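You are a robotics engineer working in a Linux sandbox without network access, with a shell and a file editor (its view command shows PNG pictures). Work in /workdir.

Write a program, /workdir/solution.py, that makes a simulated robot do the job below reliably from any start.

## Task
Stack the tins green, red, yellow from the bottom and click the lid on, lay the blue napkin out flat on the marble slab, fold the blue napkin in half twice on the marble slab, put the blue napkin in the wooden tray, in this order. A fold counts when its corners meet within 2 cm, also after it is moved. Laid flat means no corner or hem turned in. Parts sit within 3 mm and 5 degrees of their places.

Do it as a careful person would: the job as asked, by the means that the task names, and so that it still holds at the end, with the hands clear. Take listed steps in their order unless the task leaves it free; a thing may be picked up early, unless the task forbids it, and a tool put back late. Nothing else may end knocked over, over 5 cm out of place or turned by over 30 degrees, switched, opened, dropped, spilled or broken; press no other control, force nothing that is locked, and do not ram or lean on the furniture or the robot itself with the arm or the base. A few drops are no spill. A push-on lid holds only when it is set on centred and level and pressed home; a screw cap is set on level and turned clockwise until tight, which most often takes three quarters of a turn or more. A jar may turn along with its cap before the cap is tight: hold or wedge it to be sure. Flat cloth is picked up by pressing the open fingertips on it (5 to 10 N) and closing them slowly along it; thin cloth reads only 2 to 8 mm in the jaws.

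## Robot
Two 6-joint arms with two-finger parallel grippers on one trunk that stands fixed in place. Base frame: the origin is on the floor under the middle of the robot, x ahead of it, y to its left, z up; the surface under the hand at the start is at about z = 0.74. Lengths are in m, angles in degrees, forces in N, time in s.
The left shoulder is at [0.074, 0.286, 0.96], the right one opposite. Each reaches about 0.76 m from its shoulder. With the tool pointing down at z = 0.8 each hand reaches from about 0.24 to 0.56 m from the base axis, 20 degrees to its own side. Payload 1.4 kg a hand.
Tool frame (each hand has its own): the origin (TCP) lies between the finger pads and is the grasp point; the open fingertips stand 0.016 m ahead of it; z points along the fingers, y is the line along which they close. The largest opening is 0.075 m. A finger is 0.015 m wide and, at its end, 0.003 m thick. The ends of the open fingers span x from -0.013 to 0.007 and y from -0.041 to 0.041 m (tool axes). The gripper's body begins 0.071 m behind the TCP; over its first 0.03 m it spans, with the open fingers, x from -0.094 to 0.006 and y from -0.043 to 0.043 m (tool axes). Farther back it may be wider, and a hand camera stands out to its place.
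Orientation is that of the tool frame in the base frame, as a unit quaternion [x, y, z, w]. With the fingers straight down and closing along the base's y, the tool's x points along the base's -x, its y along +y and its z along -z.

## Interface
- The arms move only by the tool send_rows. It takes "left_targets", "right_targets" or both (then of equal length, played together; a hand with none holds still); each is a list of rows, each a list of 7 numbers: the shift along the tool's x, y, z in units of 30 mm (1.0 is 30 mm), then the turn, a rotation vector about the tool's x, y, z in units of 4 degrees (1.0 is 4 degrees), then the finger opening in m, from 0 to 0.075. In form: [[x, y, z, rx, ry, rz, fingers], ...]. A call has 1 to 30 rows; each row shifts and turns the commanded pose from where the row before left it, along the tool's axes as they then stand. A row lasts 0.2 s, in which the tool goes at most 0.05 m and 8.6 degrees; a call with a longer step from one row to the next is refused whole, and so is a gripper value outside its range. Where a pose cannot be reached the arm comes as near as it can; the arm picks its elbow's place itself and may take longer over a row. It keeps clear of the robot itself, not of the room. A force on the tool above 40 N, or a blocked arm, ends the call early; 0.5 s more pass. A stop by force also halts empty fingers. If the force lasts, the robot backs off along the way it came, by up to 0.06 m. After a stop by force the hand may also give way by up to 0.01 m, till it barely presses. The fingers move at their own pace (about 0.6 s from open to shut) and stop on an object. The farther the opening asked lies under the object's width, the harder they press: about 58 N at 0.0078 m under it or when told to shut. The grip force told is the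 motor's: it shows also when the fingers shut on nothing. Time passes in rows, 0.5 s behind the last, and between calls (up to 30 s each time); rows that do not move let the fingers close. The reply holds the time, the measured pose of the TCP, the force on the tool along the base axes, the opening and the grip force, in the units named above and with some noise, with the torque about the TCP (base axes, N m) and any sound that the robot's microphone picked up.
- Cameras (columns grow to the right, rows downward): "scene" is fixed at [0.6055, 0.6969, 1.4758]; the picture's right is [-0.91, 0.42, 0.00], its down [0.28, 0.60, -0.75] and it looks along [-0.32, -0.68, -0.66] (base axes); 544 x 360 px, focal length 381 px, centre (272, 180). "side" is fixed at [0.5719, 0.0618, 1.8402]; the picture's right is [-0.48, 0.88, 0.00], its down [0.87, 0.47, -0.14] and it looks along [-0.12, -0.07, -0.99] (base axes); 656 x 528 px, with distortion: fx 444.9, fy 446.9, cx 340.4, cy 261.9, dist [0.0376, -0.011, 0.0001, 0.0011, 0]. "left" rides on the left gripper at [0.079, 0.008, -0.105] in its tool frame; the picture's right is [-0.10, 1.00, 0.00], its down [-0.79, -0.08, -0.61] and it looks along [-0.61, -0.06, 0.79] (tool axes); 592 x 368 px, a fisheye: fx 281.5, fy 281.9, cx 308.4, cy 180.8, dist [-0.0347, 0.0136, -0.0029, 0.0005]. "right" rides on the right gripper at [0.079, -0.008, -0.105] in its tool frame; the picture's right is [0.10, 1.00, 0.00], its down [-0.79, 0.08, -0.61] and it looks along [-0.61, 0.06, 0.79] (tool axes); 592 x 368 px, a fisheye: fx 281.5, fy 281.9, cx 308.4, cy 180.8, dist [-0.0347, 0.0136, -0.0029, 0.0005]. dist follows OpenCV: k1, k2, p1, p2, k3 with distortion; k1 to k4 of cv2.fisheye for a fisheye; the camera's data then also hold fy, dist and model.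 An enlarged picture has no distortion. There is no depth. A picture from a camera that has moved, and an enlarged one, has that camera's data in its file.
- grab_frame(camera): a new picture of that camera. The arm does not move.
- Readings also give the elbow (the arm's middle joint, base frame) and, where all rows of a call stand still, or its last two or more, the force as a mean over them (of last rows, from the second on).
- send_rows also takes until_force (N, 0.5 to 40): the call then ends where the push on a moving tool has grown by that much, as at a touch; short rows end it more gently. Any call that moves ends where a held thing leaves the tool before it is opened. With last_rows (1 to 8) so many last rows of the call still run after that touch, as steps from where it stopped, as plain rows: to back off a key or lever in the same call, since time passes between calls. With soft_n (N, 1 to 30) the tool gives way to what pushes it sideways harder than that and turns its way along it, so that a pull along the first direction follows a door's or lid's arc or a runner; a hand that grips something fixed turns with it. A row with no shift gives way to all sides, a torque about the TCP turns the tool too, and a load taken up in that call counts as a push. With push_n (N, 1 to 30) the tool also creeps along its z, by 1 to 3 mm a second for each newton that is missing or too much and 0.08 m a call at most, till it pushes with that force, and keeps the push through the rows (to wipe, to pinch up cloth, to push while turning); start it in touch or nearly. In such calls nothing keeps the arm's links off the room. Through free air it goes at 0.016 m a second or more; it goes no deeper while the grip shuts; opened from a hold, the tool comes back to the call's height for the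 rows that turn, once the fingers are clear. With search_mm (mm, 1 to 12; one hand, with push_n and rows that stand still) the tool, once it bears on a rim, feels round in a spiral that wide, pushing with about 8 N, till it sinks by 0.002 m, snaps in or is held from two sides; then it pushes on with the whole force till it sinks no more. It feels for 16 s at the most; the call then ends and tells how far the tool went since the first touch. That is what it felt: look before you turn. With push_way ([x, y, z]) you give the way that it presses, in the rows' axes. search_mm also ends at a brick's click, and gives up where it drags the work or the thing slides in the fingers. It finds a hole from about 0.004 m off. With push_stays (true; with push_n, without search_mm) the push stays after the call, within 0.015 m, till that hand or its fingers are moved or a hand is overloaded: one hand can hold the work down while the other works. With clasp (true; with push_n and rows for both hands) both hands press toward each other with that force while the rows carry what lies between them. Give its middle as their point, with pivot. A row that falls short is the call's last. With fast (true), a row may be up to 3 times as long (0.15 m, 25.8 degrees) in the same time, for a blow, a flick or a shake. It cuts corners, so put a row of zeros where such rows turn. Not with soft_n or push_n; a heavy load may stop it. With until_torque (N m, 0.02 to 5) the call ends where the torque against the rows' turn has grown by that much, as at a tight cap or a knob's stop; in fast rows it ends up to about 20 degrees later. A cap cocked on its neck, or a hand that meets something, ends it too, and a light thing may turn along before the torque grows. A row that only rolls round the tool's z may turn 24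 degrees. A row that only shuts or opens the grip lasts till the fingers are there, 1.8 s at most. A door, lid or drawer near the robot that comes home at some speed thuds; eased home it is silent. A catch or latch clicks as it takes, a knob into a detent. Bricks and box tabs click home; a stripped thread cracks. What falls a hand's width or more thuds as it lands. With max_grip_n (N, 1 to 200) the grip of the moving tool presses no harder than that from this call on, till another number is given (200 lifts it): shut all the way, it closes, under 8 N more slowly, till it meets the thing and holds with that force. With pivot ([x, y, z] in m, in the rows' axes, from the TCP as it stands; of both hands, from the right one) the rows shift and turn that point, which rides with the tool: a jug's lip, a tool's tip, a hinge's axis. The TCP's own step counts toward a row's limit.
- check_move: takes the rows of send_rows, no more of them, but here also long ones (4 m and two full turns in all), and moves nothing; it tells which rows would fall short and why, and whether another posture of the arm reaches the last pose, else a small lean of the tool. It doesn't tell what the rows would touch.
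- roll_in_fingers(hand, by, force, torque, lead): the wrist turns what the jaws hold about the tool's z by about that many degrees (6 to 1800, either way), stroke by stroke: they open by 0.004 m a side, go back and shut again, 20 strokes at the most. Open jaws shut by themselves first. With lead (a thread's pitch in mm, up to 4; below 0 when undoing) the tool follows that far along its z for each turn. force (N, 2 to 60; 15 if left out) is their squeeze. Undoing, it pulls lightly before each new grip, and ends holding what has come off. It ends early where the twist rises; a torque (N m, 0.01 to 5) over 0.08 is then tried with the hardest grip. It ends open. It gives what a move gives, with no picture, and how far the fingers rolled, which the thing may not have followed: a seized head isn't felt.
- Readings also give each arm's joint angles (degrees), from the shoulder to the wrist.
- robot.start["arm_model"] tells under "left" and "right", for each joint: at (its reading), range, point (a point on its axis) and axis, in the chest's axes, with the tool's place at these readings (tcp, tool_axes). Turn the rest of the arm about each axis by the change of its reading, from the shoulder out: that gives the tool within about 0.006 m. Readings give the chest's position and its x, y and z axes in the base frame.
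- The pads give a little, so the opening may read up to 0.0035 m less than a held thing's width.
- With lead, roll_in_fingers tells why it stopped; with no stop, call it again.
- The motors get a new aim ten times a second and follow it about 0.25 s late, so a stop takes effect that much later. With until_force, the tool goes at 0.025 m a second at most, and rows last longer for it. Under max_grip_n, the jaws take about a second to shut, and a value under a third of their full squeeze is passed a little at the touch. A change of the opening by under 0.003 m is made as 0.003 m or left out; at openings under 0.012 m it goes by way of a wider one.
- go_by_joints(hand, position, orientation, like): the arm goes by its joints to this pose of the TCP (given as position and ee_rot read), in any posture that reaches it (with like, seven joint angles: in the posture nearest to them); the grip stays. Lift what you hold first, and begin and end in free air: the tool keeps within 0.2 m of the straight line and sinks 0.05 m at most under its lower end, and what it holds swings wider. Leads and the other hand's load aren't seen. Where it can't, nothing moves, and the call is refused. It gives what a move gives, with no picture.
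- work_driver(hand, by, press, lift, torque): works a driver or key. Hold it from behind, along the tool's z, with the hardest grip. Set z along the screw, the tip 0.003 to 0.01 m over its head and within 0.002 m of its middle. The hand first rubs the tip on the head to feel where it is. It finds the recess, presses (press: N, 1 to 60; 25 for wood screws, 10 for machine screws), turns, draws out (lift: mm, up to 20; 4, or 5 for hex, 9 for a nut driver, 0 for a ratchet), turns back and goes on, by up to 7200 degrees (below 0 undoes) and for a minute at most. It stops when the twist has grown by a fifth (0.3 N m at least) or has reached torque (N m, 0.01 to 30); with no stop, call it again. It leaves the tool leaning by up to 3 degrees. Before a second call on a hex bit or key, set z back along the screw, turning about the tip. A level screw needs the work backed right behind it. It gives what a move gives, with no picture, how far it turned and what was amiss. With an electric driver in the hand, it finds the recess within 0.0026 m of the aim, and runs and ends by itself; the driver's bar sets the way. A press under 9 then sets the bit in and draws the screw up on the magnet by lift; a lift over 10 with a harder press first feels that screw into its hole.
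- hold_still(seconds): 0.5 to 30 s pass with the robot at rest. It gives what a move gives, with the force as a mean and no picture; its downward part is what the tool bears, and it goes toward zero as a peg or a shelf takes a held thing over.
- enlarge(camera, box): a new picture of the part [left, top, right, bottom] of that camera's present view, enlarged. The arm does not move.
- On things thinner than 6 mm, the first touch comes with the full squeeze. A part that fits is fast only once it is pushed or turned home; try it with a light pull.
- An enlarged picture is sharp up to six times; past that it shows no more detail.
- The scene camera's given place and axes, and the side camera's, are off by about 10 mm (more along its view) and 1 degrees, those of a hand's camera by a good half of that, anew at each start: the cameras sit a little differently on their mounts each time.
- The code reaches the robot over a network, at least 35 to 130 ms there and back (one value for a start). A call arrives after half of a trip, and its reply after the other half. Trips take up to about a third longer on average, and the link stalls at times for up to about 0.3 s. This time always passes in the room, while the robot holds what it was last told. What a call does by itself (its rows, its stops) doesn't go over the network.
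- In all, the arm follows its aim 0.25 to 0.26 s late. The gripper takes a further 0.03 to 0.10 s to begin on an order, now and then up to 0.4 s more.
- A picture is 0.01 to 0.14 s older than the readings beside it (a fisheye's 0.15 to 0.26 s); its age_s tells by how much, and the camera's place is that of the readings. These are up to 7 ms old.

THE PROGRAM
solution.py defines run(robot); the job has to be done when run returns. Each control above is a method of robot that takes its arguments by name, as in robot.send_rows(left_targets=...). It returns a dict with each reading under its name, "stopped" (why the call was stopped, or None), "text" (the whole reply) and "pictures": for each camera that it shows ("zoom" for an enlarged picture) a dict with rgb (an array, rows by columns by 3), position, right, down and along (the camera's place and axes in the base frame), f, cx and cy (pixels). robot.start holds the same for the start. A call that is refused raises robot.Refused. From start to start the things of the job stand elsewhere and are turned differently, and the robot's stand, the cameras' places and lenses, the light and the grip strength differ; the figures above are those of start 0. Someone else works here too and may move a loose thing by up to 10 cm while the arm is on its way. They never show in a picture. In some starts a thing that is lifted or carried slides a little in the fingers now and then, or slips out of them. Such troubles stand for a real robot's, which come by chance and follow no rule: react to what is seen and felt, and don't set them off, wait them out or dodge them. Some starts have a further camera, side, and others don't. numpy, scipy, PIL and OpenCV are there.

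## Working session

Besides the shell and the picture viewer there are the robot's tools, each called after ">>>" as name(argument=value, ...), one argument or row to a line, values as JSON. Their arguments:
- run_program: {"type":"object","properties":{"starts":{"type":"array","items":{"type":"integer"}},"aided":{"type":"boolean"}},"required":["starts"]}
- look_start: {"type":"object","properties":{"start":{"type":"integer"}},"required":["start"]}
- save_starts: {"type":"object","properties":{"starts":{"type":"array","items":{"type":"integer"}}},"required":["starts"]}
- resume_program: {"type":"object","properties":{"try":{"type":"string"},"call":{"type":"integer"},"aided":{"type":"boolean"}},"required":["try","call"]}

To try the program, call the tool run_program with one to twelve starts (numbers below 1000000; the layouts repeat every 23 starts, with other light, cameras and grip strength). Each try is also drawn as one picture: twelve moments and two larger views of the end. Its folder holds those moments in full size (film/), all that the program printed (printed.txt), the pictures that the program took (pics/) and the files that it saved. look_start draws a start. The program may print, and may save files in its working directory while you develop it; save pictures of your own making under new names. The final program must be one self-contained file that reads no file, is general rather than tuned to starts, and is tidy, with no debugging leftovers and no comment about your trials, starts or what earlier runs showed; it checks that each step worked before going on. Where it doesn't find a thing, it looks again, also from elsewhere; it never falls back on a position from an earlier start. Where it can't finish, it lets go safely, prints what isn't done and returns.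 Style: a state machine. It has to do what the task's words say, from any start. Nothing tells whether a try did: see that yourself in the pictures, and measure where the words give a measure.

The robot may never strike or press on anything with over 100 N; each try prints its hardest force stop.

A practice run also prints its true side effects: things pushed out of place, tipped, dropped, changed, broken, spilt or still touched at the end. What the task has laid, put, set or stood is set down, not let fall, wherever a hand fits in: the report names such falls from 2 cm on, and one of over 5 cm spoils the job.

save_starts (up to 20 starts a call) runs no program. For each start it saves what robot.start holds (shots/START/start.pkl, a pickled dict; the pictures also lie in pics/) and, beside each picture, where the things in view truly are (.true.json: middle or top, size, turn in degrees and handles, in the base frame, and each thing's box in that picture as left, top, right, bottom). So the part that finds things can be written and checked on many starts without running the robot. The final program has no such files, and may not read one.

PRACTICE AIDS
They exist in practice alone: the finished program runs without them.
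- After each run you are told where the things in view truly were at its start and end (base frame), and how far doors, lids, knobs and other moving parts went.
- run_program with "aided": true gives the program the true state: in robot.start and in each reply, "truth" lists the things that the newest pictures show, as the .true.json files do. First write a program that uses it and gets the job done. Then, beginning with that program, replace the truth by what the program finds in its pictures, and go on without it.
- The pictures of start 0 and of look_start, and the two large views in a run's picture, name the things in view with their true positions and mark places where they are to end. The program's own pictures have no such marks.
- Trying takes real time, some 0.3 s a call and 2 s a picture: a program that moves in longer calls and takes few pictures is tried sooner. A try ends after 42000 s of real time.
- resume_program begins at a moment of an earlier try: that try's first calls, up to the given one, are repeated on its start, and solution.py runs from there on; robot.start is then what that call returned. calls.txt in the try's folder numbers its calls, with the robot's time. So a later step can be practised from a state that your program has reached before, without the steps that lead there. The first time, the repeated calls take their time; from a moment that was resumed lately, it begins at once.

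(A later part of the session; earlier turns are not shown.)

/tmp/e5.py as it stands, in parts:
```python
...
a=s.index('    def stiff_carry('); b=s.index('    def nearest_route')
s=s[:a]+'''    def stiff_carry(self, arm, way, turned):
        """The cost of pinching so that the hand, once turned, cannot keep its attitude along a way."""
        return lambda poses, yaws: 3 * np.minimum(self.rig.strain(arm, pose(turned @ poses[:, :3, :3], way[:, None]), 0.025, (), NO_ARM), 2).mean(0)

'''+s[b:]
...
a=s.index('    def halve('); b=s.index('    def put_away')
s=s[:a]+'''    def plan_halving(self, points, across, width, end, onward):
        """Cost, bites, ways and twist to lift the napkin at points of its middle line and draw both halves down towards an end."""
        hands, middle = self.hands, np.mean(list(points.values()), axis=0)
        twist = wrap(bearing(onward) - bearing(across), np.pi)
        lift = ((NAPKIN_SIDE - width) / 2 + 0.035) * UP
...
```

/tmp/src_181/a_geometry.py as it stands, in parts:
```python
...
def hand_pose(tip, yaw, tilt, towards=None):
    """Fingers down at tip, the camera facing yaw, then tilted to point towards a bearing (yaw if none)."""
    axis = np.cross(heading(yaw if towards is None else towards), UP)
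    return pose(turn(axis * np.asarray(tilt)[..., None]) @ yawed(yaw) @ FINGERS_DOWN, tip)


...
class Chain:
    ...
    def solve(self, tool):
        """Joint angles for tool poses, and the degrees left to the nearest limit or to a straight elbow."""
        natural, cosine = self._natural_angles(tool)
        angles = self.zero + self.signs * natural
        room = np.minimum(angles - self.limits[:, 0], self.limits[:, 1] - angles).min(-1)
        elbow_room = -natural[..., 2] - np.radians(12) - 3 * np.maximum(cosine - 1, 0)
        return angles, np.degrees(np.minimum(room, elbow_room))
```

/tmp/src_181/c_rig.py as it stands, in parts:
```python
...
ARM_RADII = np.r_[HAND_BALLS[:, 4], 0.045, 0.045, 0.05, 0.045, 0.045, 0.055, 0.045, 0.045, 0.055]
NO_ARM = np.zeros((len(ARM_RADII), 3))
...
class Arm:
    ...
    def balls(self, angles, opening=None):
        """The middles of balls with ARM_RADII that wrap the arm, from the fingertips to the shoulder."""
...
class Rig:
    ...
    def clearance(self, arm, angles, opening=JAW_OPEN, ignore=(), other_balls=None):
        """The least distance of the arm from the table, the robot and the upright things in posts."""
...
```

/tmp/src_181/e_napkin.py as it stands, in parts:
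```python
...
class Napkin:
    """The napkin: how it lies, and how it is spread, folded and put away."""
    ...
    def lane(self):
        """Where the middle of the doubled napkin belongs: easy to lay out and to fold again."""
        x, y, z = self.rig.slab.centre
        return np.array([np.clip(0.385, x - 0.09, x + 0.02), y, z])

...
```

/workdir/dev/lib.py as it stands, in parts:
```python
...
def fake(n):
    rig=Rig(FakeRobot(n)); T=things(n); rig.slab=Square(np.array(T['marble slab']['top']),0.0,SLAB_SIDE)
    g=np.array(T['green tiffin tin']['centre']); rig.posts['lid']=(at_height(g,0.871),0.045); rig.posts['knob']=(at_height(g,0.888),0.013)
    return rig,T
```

```bash
cd /workdir; cat src/b3_napkin.py; sed -n 1,110p src/b1_view.py; cat dev/clothhooks.py dev/jobhooks.py dev/hooks.py
```

```text
# ---------------------------------------------------------------- seeing the napkin and the tray

def looks_like_tray(rgb):
    red, green, blue = np.moveaxis(rgb, -1, 0)
    return (green - blue < 0.49 * (red - blue)) & (red > 1.25 * blue) & (green > 0.42 * red) & (red > 40)


def find_tray(view, around):
    """The tray's place near a point, on that level, and how well a reddish square fits there."""
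    plan = Plan(around, 0.3, 0.002)
    rgb = view.sample(plan.points)
    napkin = morph(blueness(rgb) > 0.16, cv2.MORPH_CLOSE, 8)
    votes = np.where(looks_like_tray(rgb) | napkin, 1.0 - 0.3 * napkin, -1.0 * (looks_like_wood(rgb) | looks_like_marble(rgb)))
    return best_square(plan, votes * view.shows(plan.points), TRAY_SIDE)


def blueness(rgb):
    return np.log((rgb[..., 2] + 12) / (rgb[..., 0] + 12))


def morph(mask, operation, radius):
    kernel = cv2.getStructuringElement(cv2.MORPH_ELLIPSE, (2 * radius + 1, 2 * radius + 1))
    return cv2.morphologyEx(mask.astype(np.uint8), operation, kernel) > 0


def weave_of(blue, mask):
    """The local direction of the check, as complex numbers with four times its bearing."""
    down, across = np.gradient(cv2.GaussianBlur(blue.astype(np.float32), (0, 0), 2))
    weights = np.hypot(down, across) * morph(mask, cv2.MORPH_ERODE, 4)
    angles = 4 * np.arctan2(down, across)
    real, imaginary, total = (cv2.GaussianBlur(weights * part, (0, 0), 14) for part in (np.cos(angles), np.sin(angles), 1))
    return (real + 1j * imaginary) / (total + 1e-4)


def fit_line(points, start, end, doubt=0.02):
    """Shifts the ends of a stretch sideways, by about doubt at most, onto the line that most of the points follow."""
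    along = unit(level(end - start))
    across = np.cross(UP, along)
    shares = (points - start) @ along / norm(level(end - start))
    shifts = consensus(np.c_[1 - shares, shares], (points - start) @ across, np.ones(len(points)), np.full(2, doubt), 0.003)
    return np.array([start, end]) + shifts[:, None] * across


def legs_of(corners):
    """For each corner of a four-sided figure, the directions of its sides: lengthwise, then across."""
    return unit(corners[[[1, 3], [0, 2], [3, 1], [2, 0]]] - corners[:, None])


class Cloth:
    """The napkin's silhouette on a plan with millimetre cells, pieced together from views."""

    def __init__(self, plan, views):
        self.plan, self.views = plan, views
        shown, blue, stripes = np.zeros((3, *plan.points.shape[:2]), bool)
        for view in views:
            rgb, fresh = view.sample(plan.points), view.shows(plan.points) & ~shown
            tint = cv2.GaussianBlur(blueness(rgb), (0, 0), 1)
            blue |= morph(fresh & (tint > 0.16) & (rgb[..., 2] > rgb[..., 0] + 14), cv2.MORPH_OPEN, 1)
            stripes |= fresh & (tint > -0.115) & (rgb[..., 0] < view.glare)
            shown |= fresh
        stripes = morph(stripes & morph(blue, cv2.MORPH_DILATE, 9), cv2.MORPH_OPEN, 2)
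        labels, _ = ndimage.label(ndimage.binary_fill_holes(morph(blue | stripes, cv2.MORPH_CLOSE, 9)))
        self.mask = mask = (labels > 0) & (labels == np.bincount(labels.ravel(), blue.ravel()).argmax())
        self.share = mask.sum() * (plan.cell / NAPKIN_SIDE) ** 2
        if self.share < 0.03:
            raise Setback("the napkin is not in sight")
        self.centre = plan.points[mask].mean(0)
        self.hidden = plan.points[morph(mask, cv2.MORPH_DILATE, 12) & ~shown][::40]
        columns, rows = cv2.findContours(mask.astype(np.uint8), cv2.RETR_EXTERNAL, cv2.CHAIN_APPROX_NONE)[0][0][::3, 0].T
        border, weave = plan.points[rows, columns], weave_of(blue, mask)[rows, columns]
        inward = unit(np.cross(np.roll(border, -6, 0) - np.roll(border, 6, 0), UP))
        behind, ahead = (unit(level(np.roll(border, steps, 0) - border)) for steps in (12, -12))
        hemness, *leg_fits = (np.real(weave * np.exp(-4j * bearing(way))) for way in (inward, behind, ahead))
        cornerness = np.maximum(np.min(leg_fits, axis=0), 0) * np.cross(behind, ahead)[:, 2]
        in_view = morph(shown, cv2.MORPH_ERODE, 6)[rows, columns]
        if in_view.sum() < 20:
            raise Setback("the napkin's edge is not in sight")
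        self.outline, self.inward, self.hemness, self.cornerness = (part[in_view] for part in (border, inward, hemness, cornerness))

    def near_hem(self):
        """The right and left end of the longest straight hem that faces the robot."""
        facing = (self.inward[:, 0] > 0.6) & (self.hemness > 0.2)
        if facing.sum() >= 20:
            points = self.outline[facing]
            start, end = fit_line(points, *(np.median(points, 0) + [[0, -0.15, 0], [0, 0.15, 0]]), 0.08)
            along = unit(end - start)
            places, offsets = np.array([along, np.cross(along, UP)]) @ (self.outline - start).T
            hem = places[facing & (np.abs(offsets) < 0.012) & (np.abs(self.inward @ along) < 0.4)]
            if len(hem) >= 20:
                places = places[(np.abs(offsets) < 0.015) & (places > hem.min() - 0.025) & (places < hem.max() + 0.025)]
                return start + np.array([[places.min()], [places.max()]]) * along
        return np.array([self.centre, self.centre])

    def box(self):
        """The corners of the smallest rectangle round the outline: near right, far right, far left, near left."""
        box = self.plan.place(cv2.boxPoints(cv2.minAreaRect(self.plan.cells(self.outline).astype(np.float32))))
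        return at_height(box[np.argsort(bearing(box - box.mean(0)))], self.centre[2])

    def corners(self):
        """The corners of the best four-sided figure, in the same order."""
        lines = []
        for start, end in zip(self.box, np.roll(self.box, -1, 0)):
            inward = np.cross(UP, unit(end - start))
            points = self.outline[(self.inward @ inward > 0.8) & ((self.outline - start) @ inward < 0.05)]
            lines.append(np.cross(*at_height(fit_line(points, start, end), 1.0)))
        crossings = np.cross(np.roll(lines, 1, 0), lines)
        crossings = at_height(crossings / crossings[:, 2:], self.centre[2])
        return np.array([self.sharpen(*corner) for corner in zip(crossings, legs_of(crossings))])

    def sharpen(self, corner, legs):
        """Moves a corner to where the stretches of the outline next to it would meet."""
        for _ in range(2):
            places = ((self.outline - corner) @ np.linalg.pinv(legs)).T
            beside = (np.abs(places) < 0.015) & (np.abs(places[::-1] - 0.025) < 0.011)
            corner = corner + (np.array([np.median(np.r_[off[near], 0]) for off, near in zip(places, beside)]) + 0.0007) @ legs
        return corner

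    def gaps(self, points):
        """How far points lie from the outline."""
        return cdist(points[:, :2], self.outline[:, :2]).min(1)


class Swatch:
    """The look of the napkin at one of its corners, by which that corner is found again."""

    def __init__(self, views, corner, legs):
        self.tints = self.sample(views, corner, legs, -15, 48)

    @staticmethod
    def sample(views, corner, legs, first, last):
        """The tints on a millimetre grid along a corner's legs."""
        points = corner + np.dstack(np.meshgrid(*[np.arange(first, last) / 1000] * 2)) @ legs
        tints = np.select([view.shows(points) for view in views], [blueness(view.sample(points)) for view in views])
        return cv2.GaussianBlur(np.clip(tints, -0.18, 0.3).astype(np.float32), (0, 0), 1.5)

    def find(self, views, guess, legs, reach, margin):
        """The corner's place within reach (mm) of a guess, and how well it fits; margin (mm) is the bare ground round it."""
        area = self.sample(views, guess, legs, -margin - reach, 48 + reach)
        fits = cv2.matchTemplate(area, self.tints[15 - margin:, 15 - margin:], cv2.TM_CCOEFF_NORMED)
        _, fit, _, cell = cv2.minMaxLoc(fits)
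        return guess + (np.array(cell) - reach) / 1000 @ legs, fit


# ---------------------------------------------------------------- pictures

class View:
    """A picture with its lens and the pose from which it was taken."""

    def __init__(self, picture, balance=(1, 1, 1)):
        self.rgb = np.asarray(picture["rgb"] * np.asarray(balance), np.float32)
        self.glare = 240 * balance[0]
        self.size = np.array(self.rgb.shape[1::-1])
        self.focal = np.array([picture["f"], picture.get("fy", picture["f"])])
        self.centre = np.array([picture["cx"], picture["cy"]]) - 0.5
        self.fisheye = [*picture["dist"][::-1], 1] if picture.get("model") == "fisheye" else None
        axes = np.c_[picture["right"], picture["down"], picture["along"]]
        self.frame = pose(turn(rotvec_of(axes)), picture["position"])
        self.free = np.ones(self.rgb.shape[:2], np.uint8)

    @property
    def eye(self):
        return self.frame[:3, 3]

    def pixels(self, local):
        if self.fisheye is None:
            return local[..., :2] / np.maximum(local[..., 2:], 1e-3) * self.focal + self.centre
        angle = np.arctan2(norm(local[..., :2]), local[..., 2])
        bent = angle * np.polyval(self.fisheye, angle ** 2)
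        return unit(local[..., :2]) * bent[..., None] * self.focal + self.centre

    def project(self, points):
        return self.pixels(apply(inverse(self.frame), points))

    def rays(self, pixels):
        """Directions in the camera's axes."""
        plane = (np.asarray(pixels, float) - self.centre) / self.focal
        if self.fisheye is None:
            return unit(at_height(plane, 1.0))
        angles = np.linspace(0, 1.5, 400)
        angle = np.interp(norm(plane), angles * np.polyval(self.fisheye, angles ** 2), angles)
        return at_height(unit(plane) * np.sin(angle)[..., None], np.cos(angle))

    def read(self, pixels, image=None):
        image = self.rgb if image is None else image
        places = np.clip(pixels, -9, 3e4).astype(np.float32).reshape(-1, pixels.shape[-2], 2)
        return cv2.remap(image, places, None, cv2.INTER_LINEAR).reshape(pixels.shape[:-1] + image.shape[2:])

    def sample(self, points, image=None):
        return self.read(self.project(points), image)

    def shows(self, points):
        return self.sample(points, self.free) > 0

    def cover(self, points):
        """Marks what lies behind the convex body with these corners as hidden."""
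        local = apply(inverse(self.frame), points)
        local = local[local[:, 2] > 0.01]
        if len(local) > 2:
            cv2.fillConvexPoly(self.free, cv2.convexHull(self.pixels(local).round().astype(np.int32)), 0)


class Plan:
    """A square grid on a level plane, for looking at pictures from above."""

    def __init__(self, centre, reach, cell):
        self.cell = cell
        self.origin = np.asarray(centre) - [reach, reach, 0]
        count = int(round(2 * reach / cell)) + 1
        self.points = self.place(np.dstack(np.meshgrid(np.arange(count), np.arange(count))))

    def place(self, cells):
        return self.origin + level(np.asarray(cells) * self.cell)

    def cells(self, points):
        return (points - self.origin)[..., :2] / self.cell

    def best(self, score):
        return self.points[np.unravel_index(np.argmax(score), score.shape)]


def peak_offset(before, peak, after):
    """Where the parabola through three samples has its top, from the middle one."""
    return 0.5 * (before - after) / np.minimum(before - 2 * peak + after, -1e-9)


# ---------------------------------------------------------------- the slab and the fingertips

def looks_like_marble(rgb):
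    red, green, blue = np.moveaxis(rgb, -1, 0)
    return (blue > 0.64 * red) & (blue < 1.1 * red) & (green > 105) & (green > 0.8 * red)


def looks_like_wood(rgb):
    red, green, blue = np.moveaxis(rgb, -1, 0)
    return (blue < 0.62 * red) & (red > 70) & (green > 0.58 * red) & (green < 0.95 * red)


def best_square(plan, votes, side):
    """The square with most votes inside and fewest around it, after its score (1 at best)."""
    best = (-np.inf, None)
    for yaw in np.radians(np.arange(-45, 45, 3)):
        patch = Plan(np.zeros(3), round(0.9 * side / plan.cell) * plan.cell, plan.cell)
        beyond = Square(np.zeros(3), yaw, side).beyond(patch.points)
        inside, around = beyond < 0, (beyond >= 0) & (beyond < 0.08 * side)
        score = cv2.filter2D(votes, -1, (inside / inside.sum() - around / around.sum()) / 2)
        if score.max() > best[0]:
            best = (score.max(), Square(plan.best(score), yaw, side))
    return best


def find_slab(view):
def quick(robot,run,n,base=0):
    job=restore(robot,run,n); SPY.n=base
    job.__dict__.setdefault('layings',1); job.__dict__.setdefault('remedies',0); job.napkin.__dict__.pop('lane',None); job.rig.__dict__.setdefault('tray',getattr(job.napkin,'tray',None)); job.folds=job.folds or 0; job.napkin.hands.misses=0; JOB[0]=job
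    for a in job.rig.arms: a.read(robot.start); a.aim=a.angles; a.jaw=a.opening if a.opening>0.008 else 0.0
    return job
def nap(tag=''):
    t=tru('blue napkin'); c=np.array(t['own_corners']); log('NAP',tag,(c*1e3).round().astype(int).tolist(),'open',t['lies_open'],'top',t['top_z'],'jaws',[round(SPY.last[h+'_opening']*1e3,1) for h in HANDS if h+'_opening' in SPY.last]); return c
def desc(p): return f"yaw {np.degrees(bearing(-(turn_onto(p[:3, 2], -UP) @ p[:3, 0]))):.0f} z {p[:3,2].round(2)}"
def close_up(rig,arm,r=0.06): rig.snapshot(arm,ring(arm.tip,r))
def script(f,*ck):
    global run
    def run(robot):
        job=quick(robot,*ck)
        try: f(job,job.rig,ClothHands(job.rig))
        except Exception: log(traceback.format_exc())
        log('END')
LASTN={}
def _ci(c,r,plan,views): LASTN['views']=list(views)
_wrap(Cloth,'__init__',_ci)
def _dump():
    os.makedirs('n',exist_ok=True); pickle.dump(LASTN['d'],open(f"n/{LASTN['d']['n']:04d}.pkl",'wb'))
def _obs(n,r,centre,*a):
    c=n.cloth; im=np.zeros(c.plan.points.shape,np.uint8)
    for v in LASTN['views'][::-1]:
        s=v.shows(c.plan.points); im[s]=v.sample(c.plan.points).clip(0,255)[s]
    t=SPY.truth.get('blue napkin'); sl=n.rig.slab; tc=None
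    if t: tc=sl.centre+(np.array(t['own_corners'])-SPY.truth['marble slab']['top'])@yawed(sl.yaw).T
    who=[f.name for f in traceback.extract_stack() if f.name not in('g','_obs')][-1]
    LASTN['d']=dict(n=SPY.n,who=who,im=cv2.imencode('.png',im)[1],centre=c.plan.points.mean((0,1)),c=c.centre,outline=c.outline,hem=c.near_hem(),true=tc,open=t and t['lies_open'],bites=[],slab=sl.__dict__); _dump()
    log('  seen',who,len(LASTN['views']),'share',round(c.share,2),'hem',norm(np.diff(c.near_hem(),axis=0)).round(3),'open',t and t['lies_open'])
_wrap(Napkin,'observe',_obs)
_pinch=ClothHands.pinch
def _pn(h,bites,*a):
    if 'd' in LASTN: LASTN['d']['bites']+=[(b.edge,b.inward) for b in bites.values()]; _dump()
    try: _pinch(h,bites,*a)
    finally: log('  drawn',[(a.name,round(a.opening*1e3,1),mm(a.tip-b.middle),desc(a.pose)) for a,b in bites.items()])
ClothHands.pinch=_pn
_gather=ClothHands.gather
def _gn(h,bites,*a):
    try: _gather(h,bites,*a)
    finally: log('  drawn',[(a.name,round(a.opening*1e3,1),mm(a.tip-b.middle),desc(a.pose)) for a,b in bites.items()])
ClothHands.gather=_gn
FILM=False
_follow=Rig.follow
def _fo(rig,routes,pace=0.03):
    r=np.array(list(routes.values())[0])
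    if FILM and traceback.extract_stack()[-2].name=='carry' and r[:,2,3].max()>1.0:
        j=r[:,2,3].argmax()+1; _follow(rig,{a:q[:j] for a,q in routes.items()},pace)
        fixed('scene',np.mean([a.tip for a in routes],0)-0.16*UP,0.21,'hang'); routes={a:q[j:] for a,q in routes.items()}
    _follow(rig,routes,pace)
Rig.follow=_fo
Cloth.__getstate__=lambda c:{**c.__dict__,'views':[]}
Plan.__getstate__=lambda p:{**p.__dict__,'points':p.points.astype(np.float32)}
def _shape(j,r,*a):
    c=j.napkin.cloth
    try:
        co=c.corners; sides=np.roll(co,-1,0)-co; m=lambda x:(np.array(x)*1e3).round().astype(int).tolist()
        s=['sides',m(norm(sides)),'cg',m(c.gaps(co)),'eg',m(c.gaps((co+np.linspace(0.1,.9,12)[:,None,None]*sides).reshape(-1,3)).max())]
        if 'blue napkin' in SPY.truth: tc=np.array(tru('blue napkin')['own_corners']); s+=['true',m(norm(np.roll(tc,-1,0)-tc)),m(norm(tc[:2]-tc[2:])),tru('blue napkin')['lies_open']]
        log('  SHAPE',j.state,'->',r,*s)
        if j.folds and 'blue napkin' in SPY.truth: nap()
    except Exception as e: log('  SHAPE',e)
_wrap(Job,'next_for_napkin',_shape)
def _sw(s,r,views,guess,legs,reach,margin):
    e=''
    if 'blue napkin' in SPY.truth: c=truec(JOB[0].rig); d=c-r[0]; e=mm(d[norm(d)<0.06])
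    log('  swatch','top' if not margin else 'low','shift',mm(r[0]-guess)[:2],'fit',round(r[1],2),'true-found',e)
_wrap(Swatch,'find',_sw)
JOB=[None]
_step=Job.step
def _st(j): JOB[0]=j; _step(j)
Job.step=_st
LIMIT=2400
def _lim(j,r):
    if time.time()-SPY.t0>LIMIT and not j.folds: raise TimeoutError('dev limit')
_wrap(Job,'step',_lim)
def rel(a,b):
    try: return ((np.array(tru(a)['centre'])-tru(b)['centre'])*1e3).round(1),tru(a)['tilt']
    except Exception: return ''
def _cg(t,v): h=t.held; log('  grip',t.load,(t.grip[:3,3]*1e3).round(1),'tilt',np.degrees(h[:2,2]).round(1),'open',t.carrier.opening)
_wrap(Tiffin,'check_grip',_cg)
_wrap(Tiffin,'plan',lambda t,r,n:log('PLAN',n,r[0].name,r[2]))
_wrap(Tiffin,'aim_at_stack',lambda t,r:log('  aimed',rel(t.load,t.stack[-1]),((t.held[:3,3]-t.places[t.stack[-1]])*1e3).round(1)))
_wrap(Tiffin,'refind',lambda t,r,a,n:log('  refind',n,r[:3,3],np.degrees(r[:2,2]).round(1)))
Job.report=lambda j,e:log('SETBACK',j.state,repr(e),[f.name for f in traceback.extract_tb(e.__traceback__) if f.name!='g'][1:])
def checkpoint(job):
    r=job.rig.robot; job.rig.robot=None; os.makedirs('ck',exist_ok=True)
    class P(pickle.Pickler):
        def persistent_id(s,o): return o.__name__ if isinstance(o,type) and globals().get(o.__name__) is o and o.__module__==Job.__module__ else None
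    with open(f'ck/{SPY.n:04d}.pkl','wb') as f: P(f).dump((job,SPY.truth))
    job.rig.robot=r
def restore(robot,run,n):
    global SPY
    class U(pickle.Unpickler):
        def persistent_load(s,name): return globals()[name]
    job,truth=U(open(f'/workdir/runs/{run}/ck/{n:04d}.pkl','rb')).load()
    SPY=job.rig.robot=Spy(robot,n); SPY.truth={**truth,**SPY.truth}
    return job
_wrap(Job,'step',lambda j,r:(log('STATE ->',j.state),checkpoint(j)))
RESUME=None
def main(job): job.run()
def run(robot):
    global SPY
    if RESUME: job=restore(robot,*RESUME)
    else: SPY=Spy(robot); job=Job(SPY)
    try: main(job)
    except Exception: log(traceback.format_exc())
    log('END')


# ================================================================ DEV HOOKS
import pickle, time, os, traceback, copy
np.set_printoptions(precision=4, suppress=True, linewidth=180)
_lf = open('log.txt', 'a') if '/runs/' in os.getcwd() else None
class Spy:
    def __init__(s, robot, n=0):
        s._r=robot; s.n=n; s.start=robot.start; s.Refused=robot.Refused; s.truth={}; s.t=robot.start.get('time',0); s.see(robot.start); s.t0=time.time(); print(time.strftime('%H:%M:%S'),file=_lf)
    def see(s,r):
        for t in r.get('truth') or []: s.truth[t['name']]=t
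        s.t=r.get('time',s.t); s.last=r
    def __getattr__(s, name):
        f=getattr(s._r,name)
        def call(**k):
            s.n+=1; r=f(**k); s.see(r)
            extra=[l for l in r['text'].splitlines() if not l.startswith(('time','left_','right_','chest','taken','stops so far')) and 'f, cx' not in l and 'joints allow' not in l]
            if extra or r['stopped']: log('  REPLY',name,r['stopped'],extra,r.get('left_joint angles'),r.get('right_joint angles'))
            return r
        return call
SPY=None; SHOTS=[]
def log(*a): print(f'[{SPY.n} {SPY.t:.0f}s {time.time()-SPY.t0:.0f}r]' if SPY else '',*a,file=_lf,flush=True)
def keep(view,tag='',**k):
    v=copy.copy(view); v.rgb=view.rgb.clip(0,255).astype(np.uint8)
    os.makedirs('v',exist_ok=True); pickle.dump(dict(view=v.__dict__,tag=tag,n=SPY.n,truth=copy.deepcopy(SPY.truth),**k),open(f'v/{SPY.n:04d}.pkl','wb'))
def _wrap(cls,name,after):
    f=getattr(cls,name)
    def g(self,*a,**k):
        r=f(self,*a,**k); after(self,r,*a,**k); return r
    setattr(cls,name,g)
_keep=lambda rig,v,arm,*a,**k: keep(v,arm.name,hand=arm.pose,opening=arm.opening,slab=rig.slab.__dict__)
_wrap(Rig,'snapshot',_keep); _wrap(Rig,'look',_keep)
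_FIX={}
def fixed(cam,c,r,tag=''):
    if cam not in _FIX: _FIX[cam]=View(SPY.grab_frame(camera=cam)['pictures'][cam])
    v=_FIX[cam]; px=v.project(np.array(c)+r*np.r_[np.eye(3),-np.eye(3)])
    box=np.clip(np.r_[px.min(0),px.max(0)],0,np.r_[v.size,v.size]).round().astype(int).tolist()
    try: keep(View(SPY.enlarge(camera=cam,box=box)['pictures']['zoom']),cam+' '+str(tag))
    except SPY.Refused as e: log('refused',e)
def tru(n): return [t for k,t in SPY.truth.items() if n in k][0]
```

```bash
cd /workdir; cat runs/181_start15/log.txt | cut -c1-260; ls runs/181_start15/v runs/181_start15/ck; cat dev/lib.py dev/t_sc.py dev/t_m2.py dev/v.py dev/vv.py dev/ed.py dev/mkexp.sh
```

```text
11:55:53
[329 457s 0r] FROM ('140_start15', 329, 329)
[343 480s 52r]   seen slide_to 2 share 0.51 hem [0.324] open 0.49
[343 480s 52r] NOTE ck 343
[343 480s 52r] NOTE [[34, 307, 1], [39, 302, 1], [0, -1, 1], [-6, 1, 0]] [1, 13, -79, -56]
[344 485s 55r] NOTE overhang 11
[350 495s 67r] NOTE [-3, -2, -5] [ 5.7  2.4 -5.8]
[352 496s 73r] NOTE [0, 0, 0] [ 0.1 -0.7 -1.2]
[353 497s 76r] NOTE [4, 2, 9] [-5.8 -4.5  3.7]
[358 501s 92r] NOTE in hand [[-9, 0, -8], [-6, 1, -9]] 0.0018 [5, 24, 13]
[364 511s 136r]   drawn [('left', 2.4, [16, -7, 5], 'yaw -95 z [ 0.03 -0.4  -0.91]')]
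[364 511s 136r] NOTE ck 364
[364 511s 136r] NOTE off [[23, 17], [22, 24]]
[364 511s 137r] NOTE cost 18.0 ['yaw -30 z [ 0.26 -0.41 -0.88]', 'yaw -0 z [ 0.41 -0.19 -0.89]'] ['yaw -8 z [ 0.11  0.75 -0.66]', 'yaw -11 z [ 0.21  0.65 -0.73]']
[367 515s 157r] REL hang [[-5, 4, 1], [0, 0, 1], [-7, -158, 105], [-10, -159, 106]] max3 194 max2 163 ref [430, 329] top 107
[367 515s 157r] NOTE dragged [-33, -67, 0]
[369 517s 162r] NOTE cost 29.2 ['yaw 58 z [ 0.21 -0.05 -0.98]', 'yaw 70 z [ 0.12 -0.01 -0.99]'] ['yaw -7 z [ 0.29  0.6  -0.74]', 'yaw -14 z [ 0.36  0.6  -0.71]']
[371 521s 184r] REL down [[-4, 4, 1], [0, 0, 1], [-16, -34, 21], [-20, -34, 21]] max3 46 max2 41 ref [433, 335] top 28
[371 521s 184r] NOTE [-18, -19, 13] [24, -20, 8]
[378 540s 244r] REL released [[-4, 4, 1], [0, 0, 1], [-8, -9, 12], [-10, -12, 12]] max3 20 max2 17 ref [436, 337] top 17
[378 540s 244r] END
runs/181_start15/ck:
0343.pkl
0364.pkl
0369.pkl
0371.pkl

runs/181_start15/v:
0340.pkl
0343.pkl
0355.pkl
0358.pkl
0367.pkl
0369.pkl
0371.pkl
0373.pkl
0378.pkl
import sys,glob,pickle,os
sys.path.insert(0,'/workdir/dev')
from mont import *
for _f in sorted(glob.glob('/workdir/src/*.py')): exec(compile(open(_f).read(),_f,'exec'))
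np.set_printoptions(precision=4, suppress=True, linewidth=180)
def lv(f):
    d=pickle.load(open(f,'rb')); v=View.__new__(View); v.__dict__=d['view']; v.rgb=v.rgb.astype(np.float32); d['v']=v; v.__dict__.setdefault('glare',225)
    if 'slab' in d: d['slab']=Square(**d['slab'])
    return d
def rundir(r): return sorted(glob.glob(f'/workdir/runs/{r}')+glob.glob(f'/workdir/runs/{r}_*'))[0]
def views(r,lo=0,hi=99999): return [lv(f) for f in sorted(glob.glob(rundir(r)+'/v/*.pkl')) if lo<=int(os.path.basename(f)[:4])<=hi]
def u8(a): return np.ascontiguousarray(np.clip(a,0,255).astype(np.uint8))
def ck(run,n=None):
    class U(pickle.Unpickler):
        def persistent_load(s,name): return globals()[name]
    fs=sorted(glob.glob(rundir(run)+'/ck/*.pkl'))
    return U(open(fs[-1] if n is None else f'{rundir(run)}/ck/{n:04d}.pkl','rb')).load()
import json
def things(s): 
    T={}
    for f in glob.glob(f'/workdir/shots/{s}/pics/*.true.json'): T.update({t['name']:t for t in json.load(open(f))['things']})
    return T
class FakeRobot:
    def __init__(s,n): s.start=load(n)
def fake(n):
    rig=Rig(FakeRobot(n)); T=things(n); rig.slab=Square(np.array(T['marble slab']['top']),0.0,SLAB_SIDE)
    g=np.array(T['green tiffin tin']['centre']); rig.posts['lid']=(at_height(g,0.871),0.045); rig.posts['knob']=(at_height(g,0.888),0.013)
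    return rig,T
from lib import *
exec(open('/workdir/exp/two.py').read())
for s in (0,1,4,5,7,9,15,11,13,16,17,18):
    rig,T=fake(s); n=Napkin(rig); a=rig.right; sl=rig.slab.centre
    P=scoop_poses(rig,np.array([n.lane[0]+0.058,sl[1]-0.2,0.75]),LEFT); q,room=a.solve(P); b=a.balls(q,0.04)
    print(s,sl[:2],room.min().round(),((b[...,2]-ARM_RADII-0.74).min(0)*1e3).round())
from lib import *
d=lambda p:f"{np.degrees(bearing(-(turn_onto(p[:3, 2], -UP) @ p[:3, 0]))):.0f}/{p[:3,2].round(1)}"
for s in map(int,sys.argv[1:]):
    rig,T=fake(s); n=Napkin(rig); h=n.hands
    for a in rig.arms: a.angles=a.aim=a.solve(rig.rest_pose(a))[0]
    sl=rig.slab.centre; p=np.array([np.clip(0.40,sl[0]-0.04,sl[0]+0.025),np.clip(0,sl[1]-0.08,sl[1]+0.08),sl[2]]); print(s,sl[:2],p[:2])
    for th in (0,-0.3) if sl[1]>0.1 else (0,):
        on=heading(th); ac=heading(th+np.pi/2)
        sides={rig.left:0.06*ac,rig.right:-0.06*ac}
        poses,pc=h.plan_pinches({a:Bite.astride(p+sd,on,0.05) for a,sd in sides.items()})
        if np.isinf(pc): print('  ',th,'no pinch'); continue
        for way in(1,-1):
            w=p+np.array([[0,0.05],[0.05,0.15],[0.14,0.16],[0.02,0.08],[-0.1,0.015]])@[way*on,UP]
            r,c1=h.plan_carry(poses,{a:w+sd for a,sd in sides.items()},0,0.6,20)
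            print('  ',th,way,round(pc,1),*map(d,poses.values()),'|',round(c1,1),*[d(r[a][r[a][:,2,3].argmax()]) for a in sides],'|',*[d(r[a][-1]) for a in sides],flush=True)
#!/usr/bin/env python3
# v.py run lo hi [cols size tagfilter]
from lib import *
a=sys.argv[1:]
os.system("rm -f /workdir/view/v.png"); vs=views(a[0],int(a[1]),int(a[2])); cols=int(a[3]) if len(a)>3 else 4; sz=int(a[4]) if len(a)>4 else 400
if len(a)>5: vs=[d for d in vs if any(t in d['tag'] for t in a[5].split(','))]
vs=list({d['n']:d for d in vs}.values()); print(len(vs)); save('v',montage([label(u8(d['v'].rgb),f"{d['n']} {d['tag']}") for d in vs],cols,sz,sz))
#!/usr/bin/env python3
# vv.py runs(comma) slice cols size [tags]
from lib import *
a=sys.argv[1:]; os.system("rm -f /workdir/view/v.png"); ims=[]
for r in sorted(sum([glob.glob(f'/workdir/runs/{x}')+glob.glob(f'/workdir/runs/{x}_*') for x in a[0].split(',')],[])):
    r=os.path.basename(r); fs=sorted(glob.glob(rundir(r)+'/v/*.pkl'))[-int(os.environ.get('LAST',60)):]
    vs=[d for d in map(lv,fs) if len(a)<5 or any(t in d['tag'] for t in a[4].split(','))]
    ims+=[label(cv2.resize(u8(d['v'].rgb),None,fx=int(a[3])/max(d['v'].size),fy=int(a[3])/max(d['v'].size),interpolation=cv2.INTER_AREA),f"{r.replace('_start','/')} {d['n']} {d['tag']}") for d in eval(f'vs[{a[1]}]')]
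print(len(ims)); save('v',montage(ims,int(a[2]),int(a[3]),max(i.shape[0] for i in ims)))
def ed(f,*pairs):
    f=f if f[0]=='/' else '/workdir/'+f; s=open(f).read()
    for a,b in zip(pairs[::2],pairs[1::2]):
        assert s.count(a)==1,(s.count(a),a)
        s=s.replace(a,b)
    open(f,'w').write(s)

def cut(f,a,b,new=''):
    f='/workdir/'+f; s=open(f).read(); i=s.index(a); j=s.index(b,i) if b else len(s); open(f,'w').write(s[:i]+new+s[j:])
#!/bin/bash
cd /workdir; cat "$@" > solution.py; python3 -m py_compile solution.py
```

```bash
cd /workdir/dev; python3 v.py 181 350 380 4 480
```

```text
7
```

View /workdir/view/v.png

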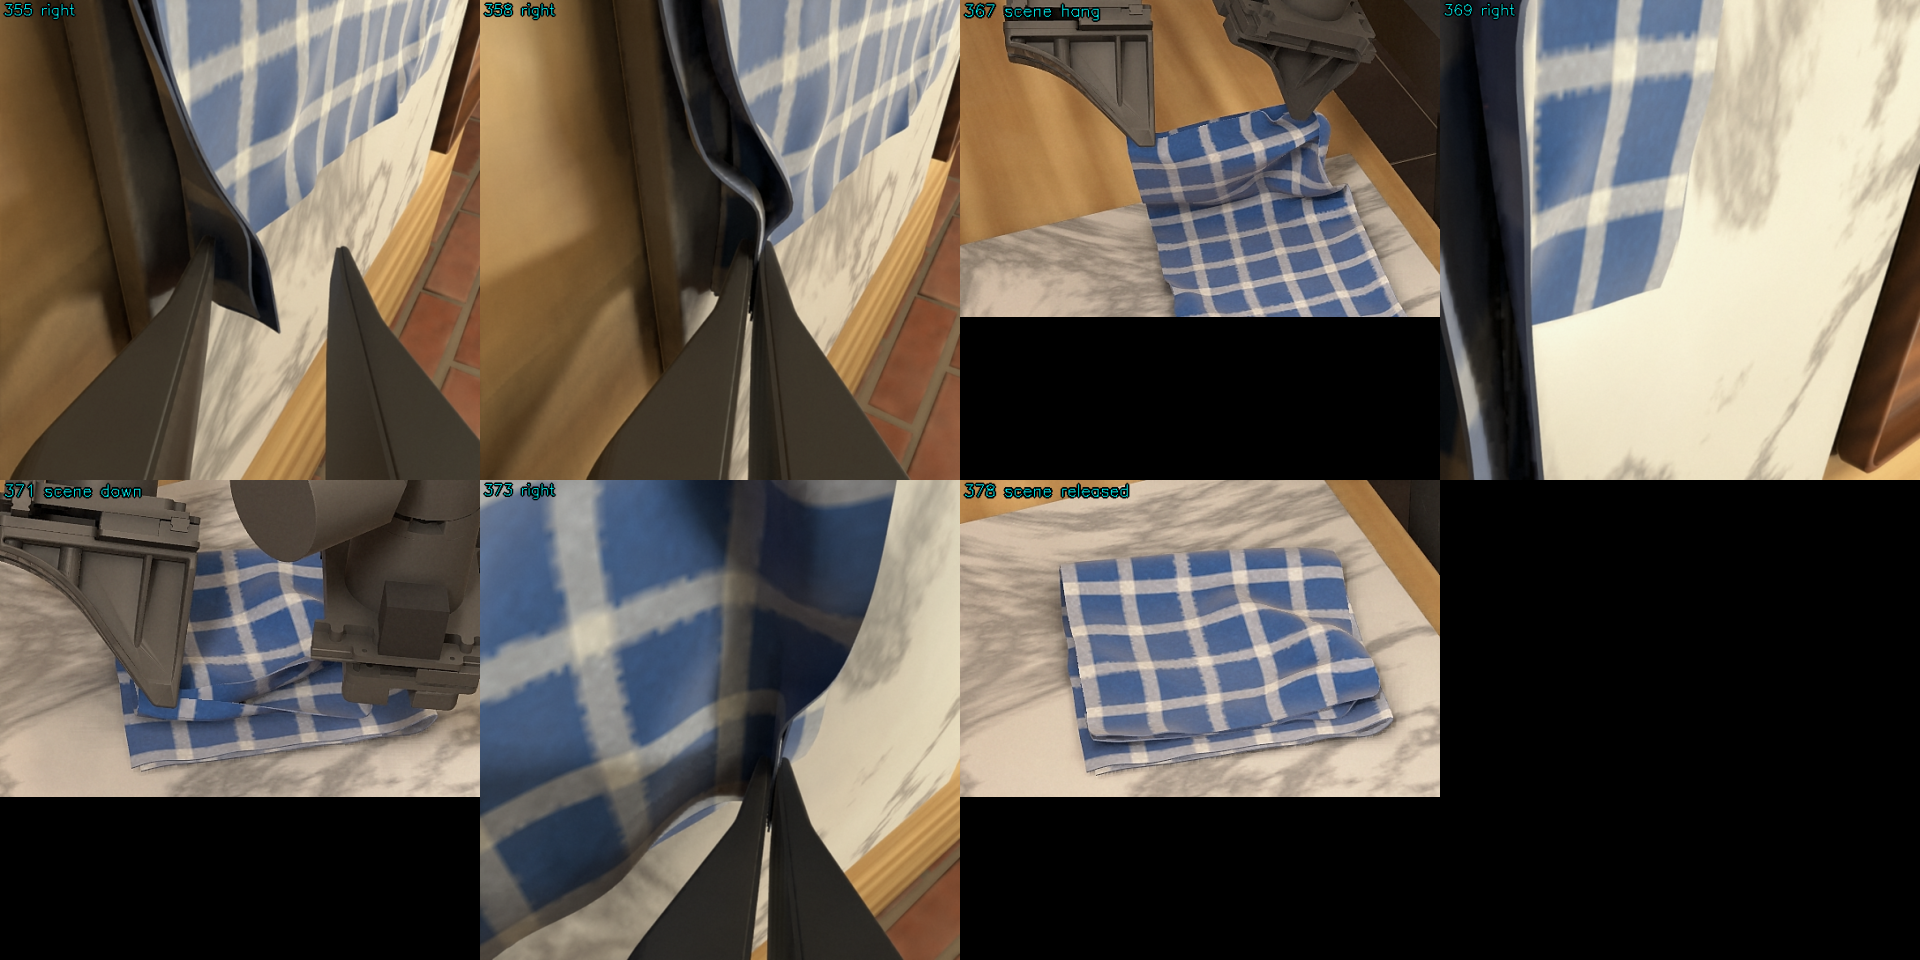

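```bash
cd /workdir/dev; cat > t_sc.py <<'E'
from lib import *
for s in (0,1,4,5,7,9,15,11,13,16,17,18):
    rig,T=fake(s); n=Napkin(rig); a=rig.right; sl=rig.slab.centre; out=[]
    for ob in (0,10,20,30,40):
      for lam in (1.08,):
        b=np.radians(90-ob); P=hand_pose(np.array([n.lane[0]+0.058,sl[1]-0.215,0.753]),b-np.pi/2,lam,b); q,room=a.solve(P); out.append((int(room),int(1e3*rig.clearance(a,q,0.03,(),NO_ARM))))
    print(s,sl[:2],out,np.degrees(q).round())
print(np.degrees(a.chain.limits)); print(((a.balls(q,0.03)[:,2]-ARM_RADII-0.74)*1e3).round())
E
python3 t_sc.py
```

```text
0 [ 0.46 -0.06] [(14, -13), (27, -13), (25, -13), (26, -13), (30, -13)] [-22.  47. 126. -24.  33.  35.]
1 [ 0.41 -0.01] [(27, -13), (25, -13), (26, -13), (29, -13), (35, -13)] [-14.  47. 132. -40.  37.  46.]
4 [0.36 0.14] [(26, -13), (30, -13), (37, -13), (37, -13), (24, -13)] [ 13.  50. 136. -63.  58.  71.]
5 [0.41 0.19] [(29, -13), (34, -13), (42, -13), (35, -13), (25, -13)] [ 21.  51. 131. -62.  65.  76.]
7 [0.46 0.29] [(35, -13), (43, -13), (47, -13), (38, -13), (31, -13)] [ 35.  55. 119. -56.  77.  83.]
9 [ 0.36 -0.06] [(15, -13), (27, -13), (25, -13), (26, -13), (30, -13)] [-22.  47. 127. -24.  33.  34.]
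15 [0.41 0.29] [(35, -13), (43, -13), (47, -13), (38, -13), (31, -13)] [ 35.  55. 119. -56.  77.  83.]
11 [0.36 0.24] [(32, -13), (39, -13), (45, -13), (34, -13), (26, -13)] [ 29.  53. 127. -61.  72.  80.]
13 [0.46 0.04] [(26, -13), (26, -13), (28, -13), (33, -13), (36, -13)] [ -5.  48. 136. -51.  44.  56.]
16 [ 0.51 -0.01] [(22, -13), (25, -13), (26, -13), (30, -13), (36, -13)] [-12.  49. 124. -35.  38.  48.]
17 [ 0.51 -0.11] [(-20, -12), (13, -13), (26, -13), (25, -13), (28, -13)] [-27.  52. 110.  -5.  30.  26.]
18 [0.36 0.04] [(26, -13), (26, -13), (28, -13), (33, -13), (35, -13)] [ -5.  48. 137. -52.  44.  56.]
[[-148.  173.]
 [ -88.  118.]
 [   2.  175.]
 [ -88.   88.]
 [   2.  178.]
 [-118.  118.]]
[ -7.  21.  -4.  28.   4.  45.   4.  45.  48.  15.  99.  54.  99. 187. 270. 343. 294. 234. 165.]
```

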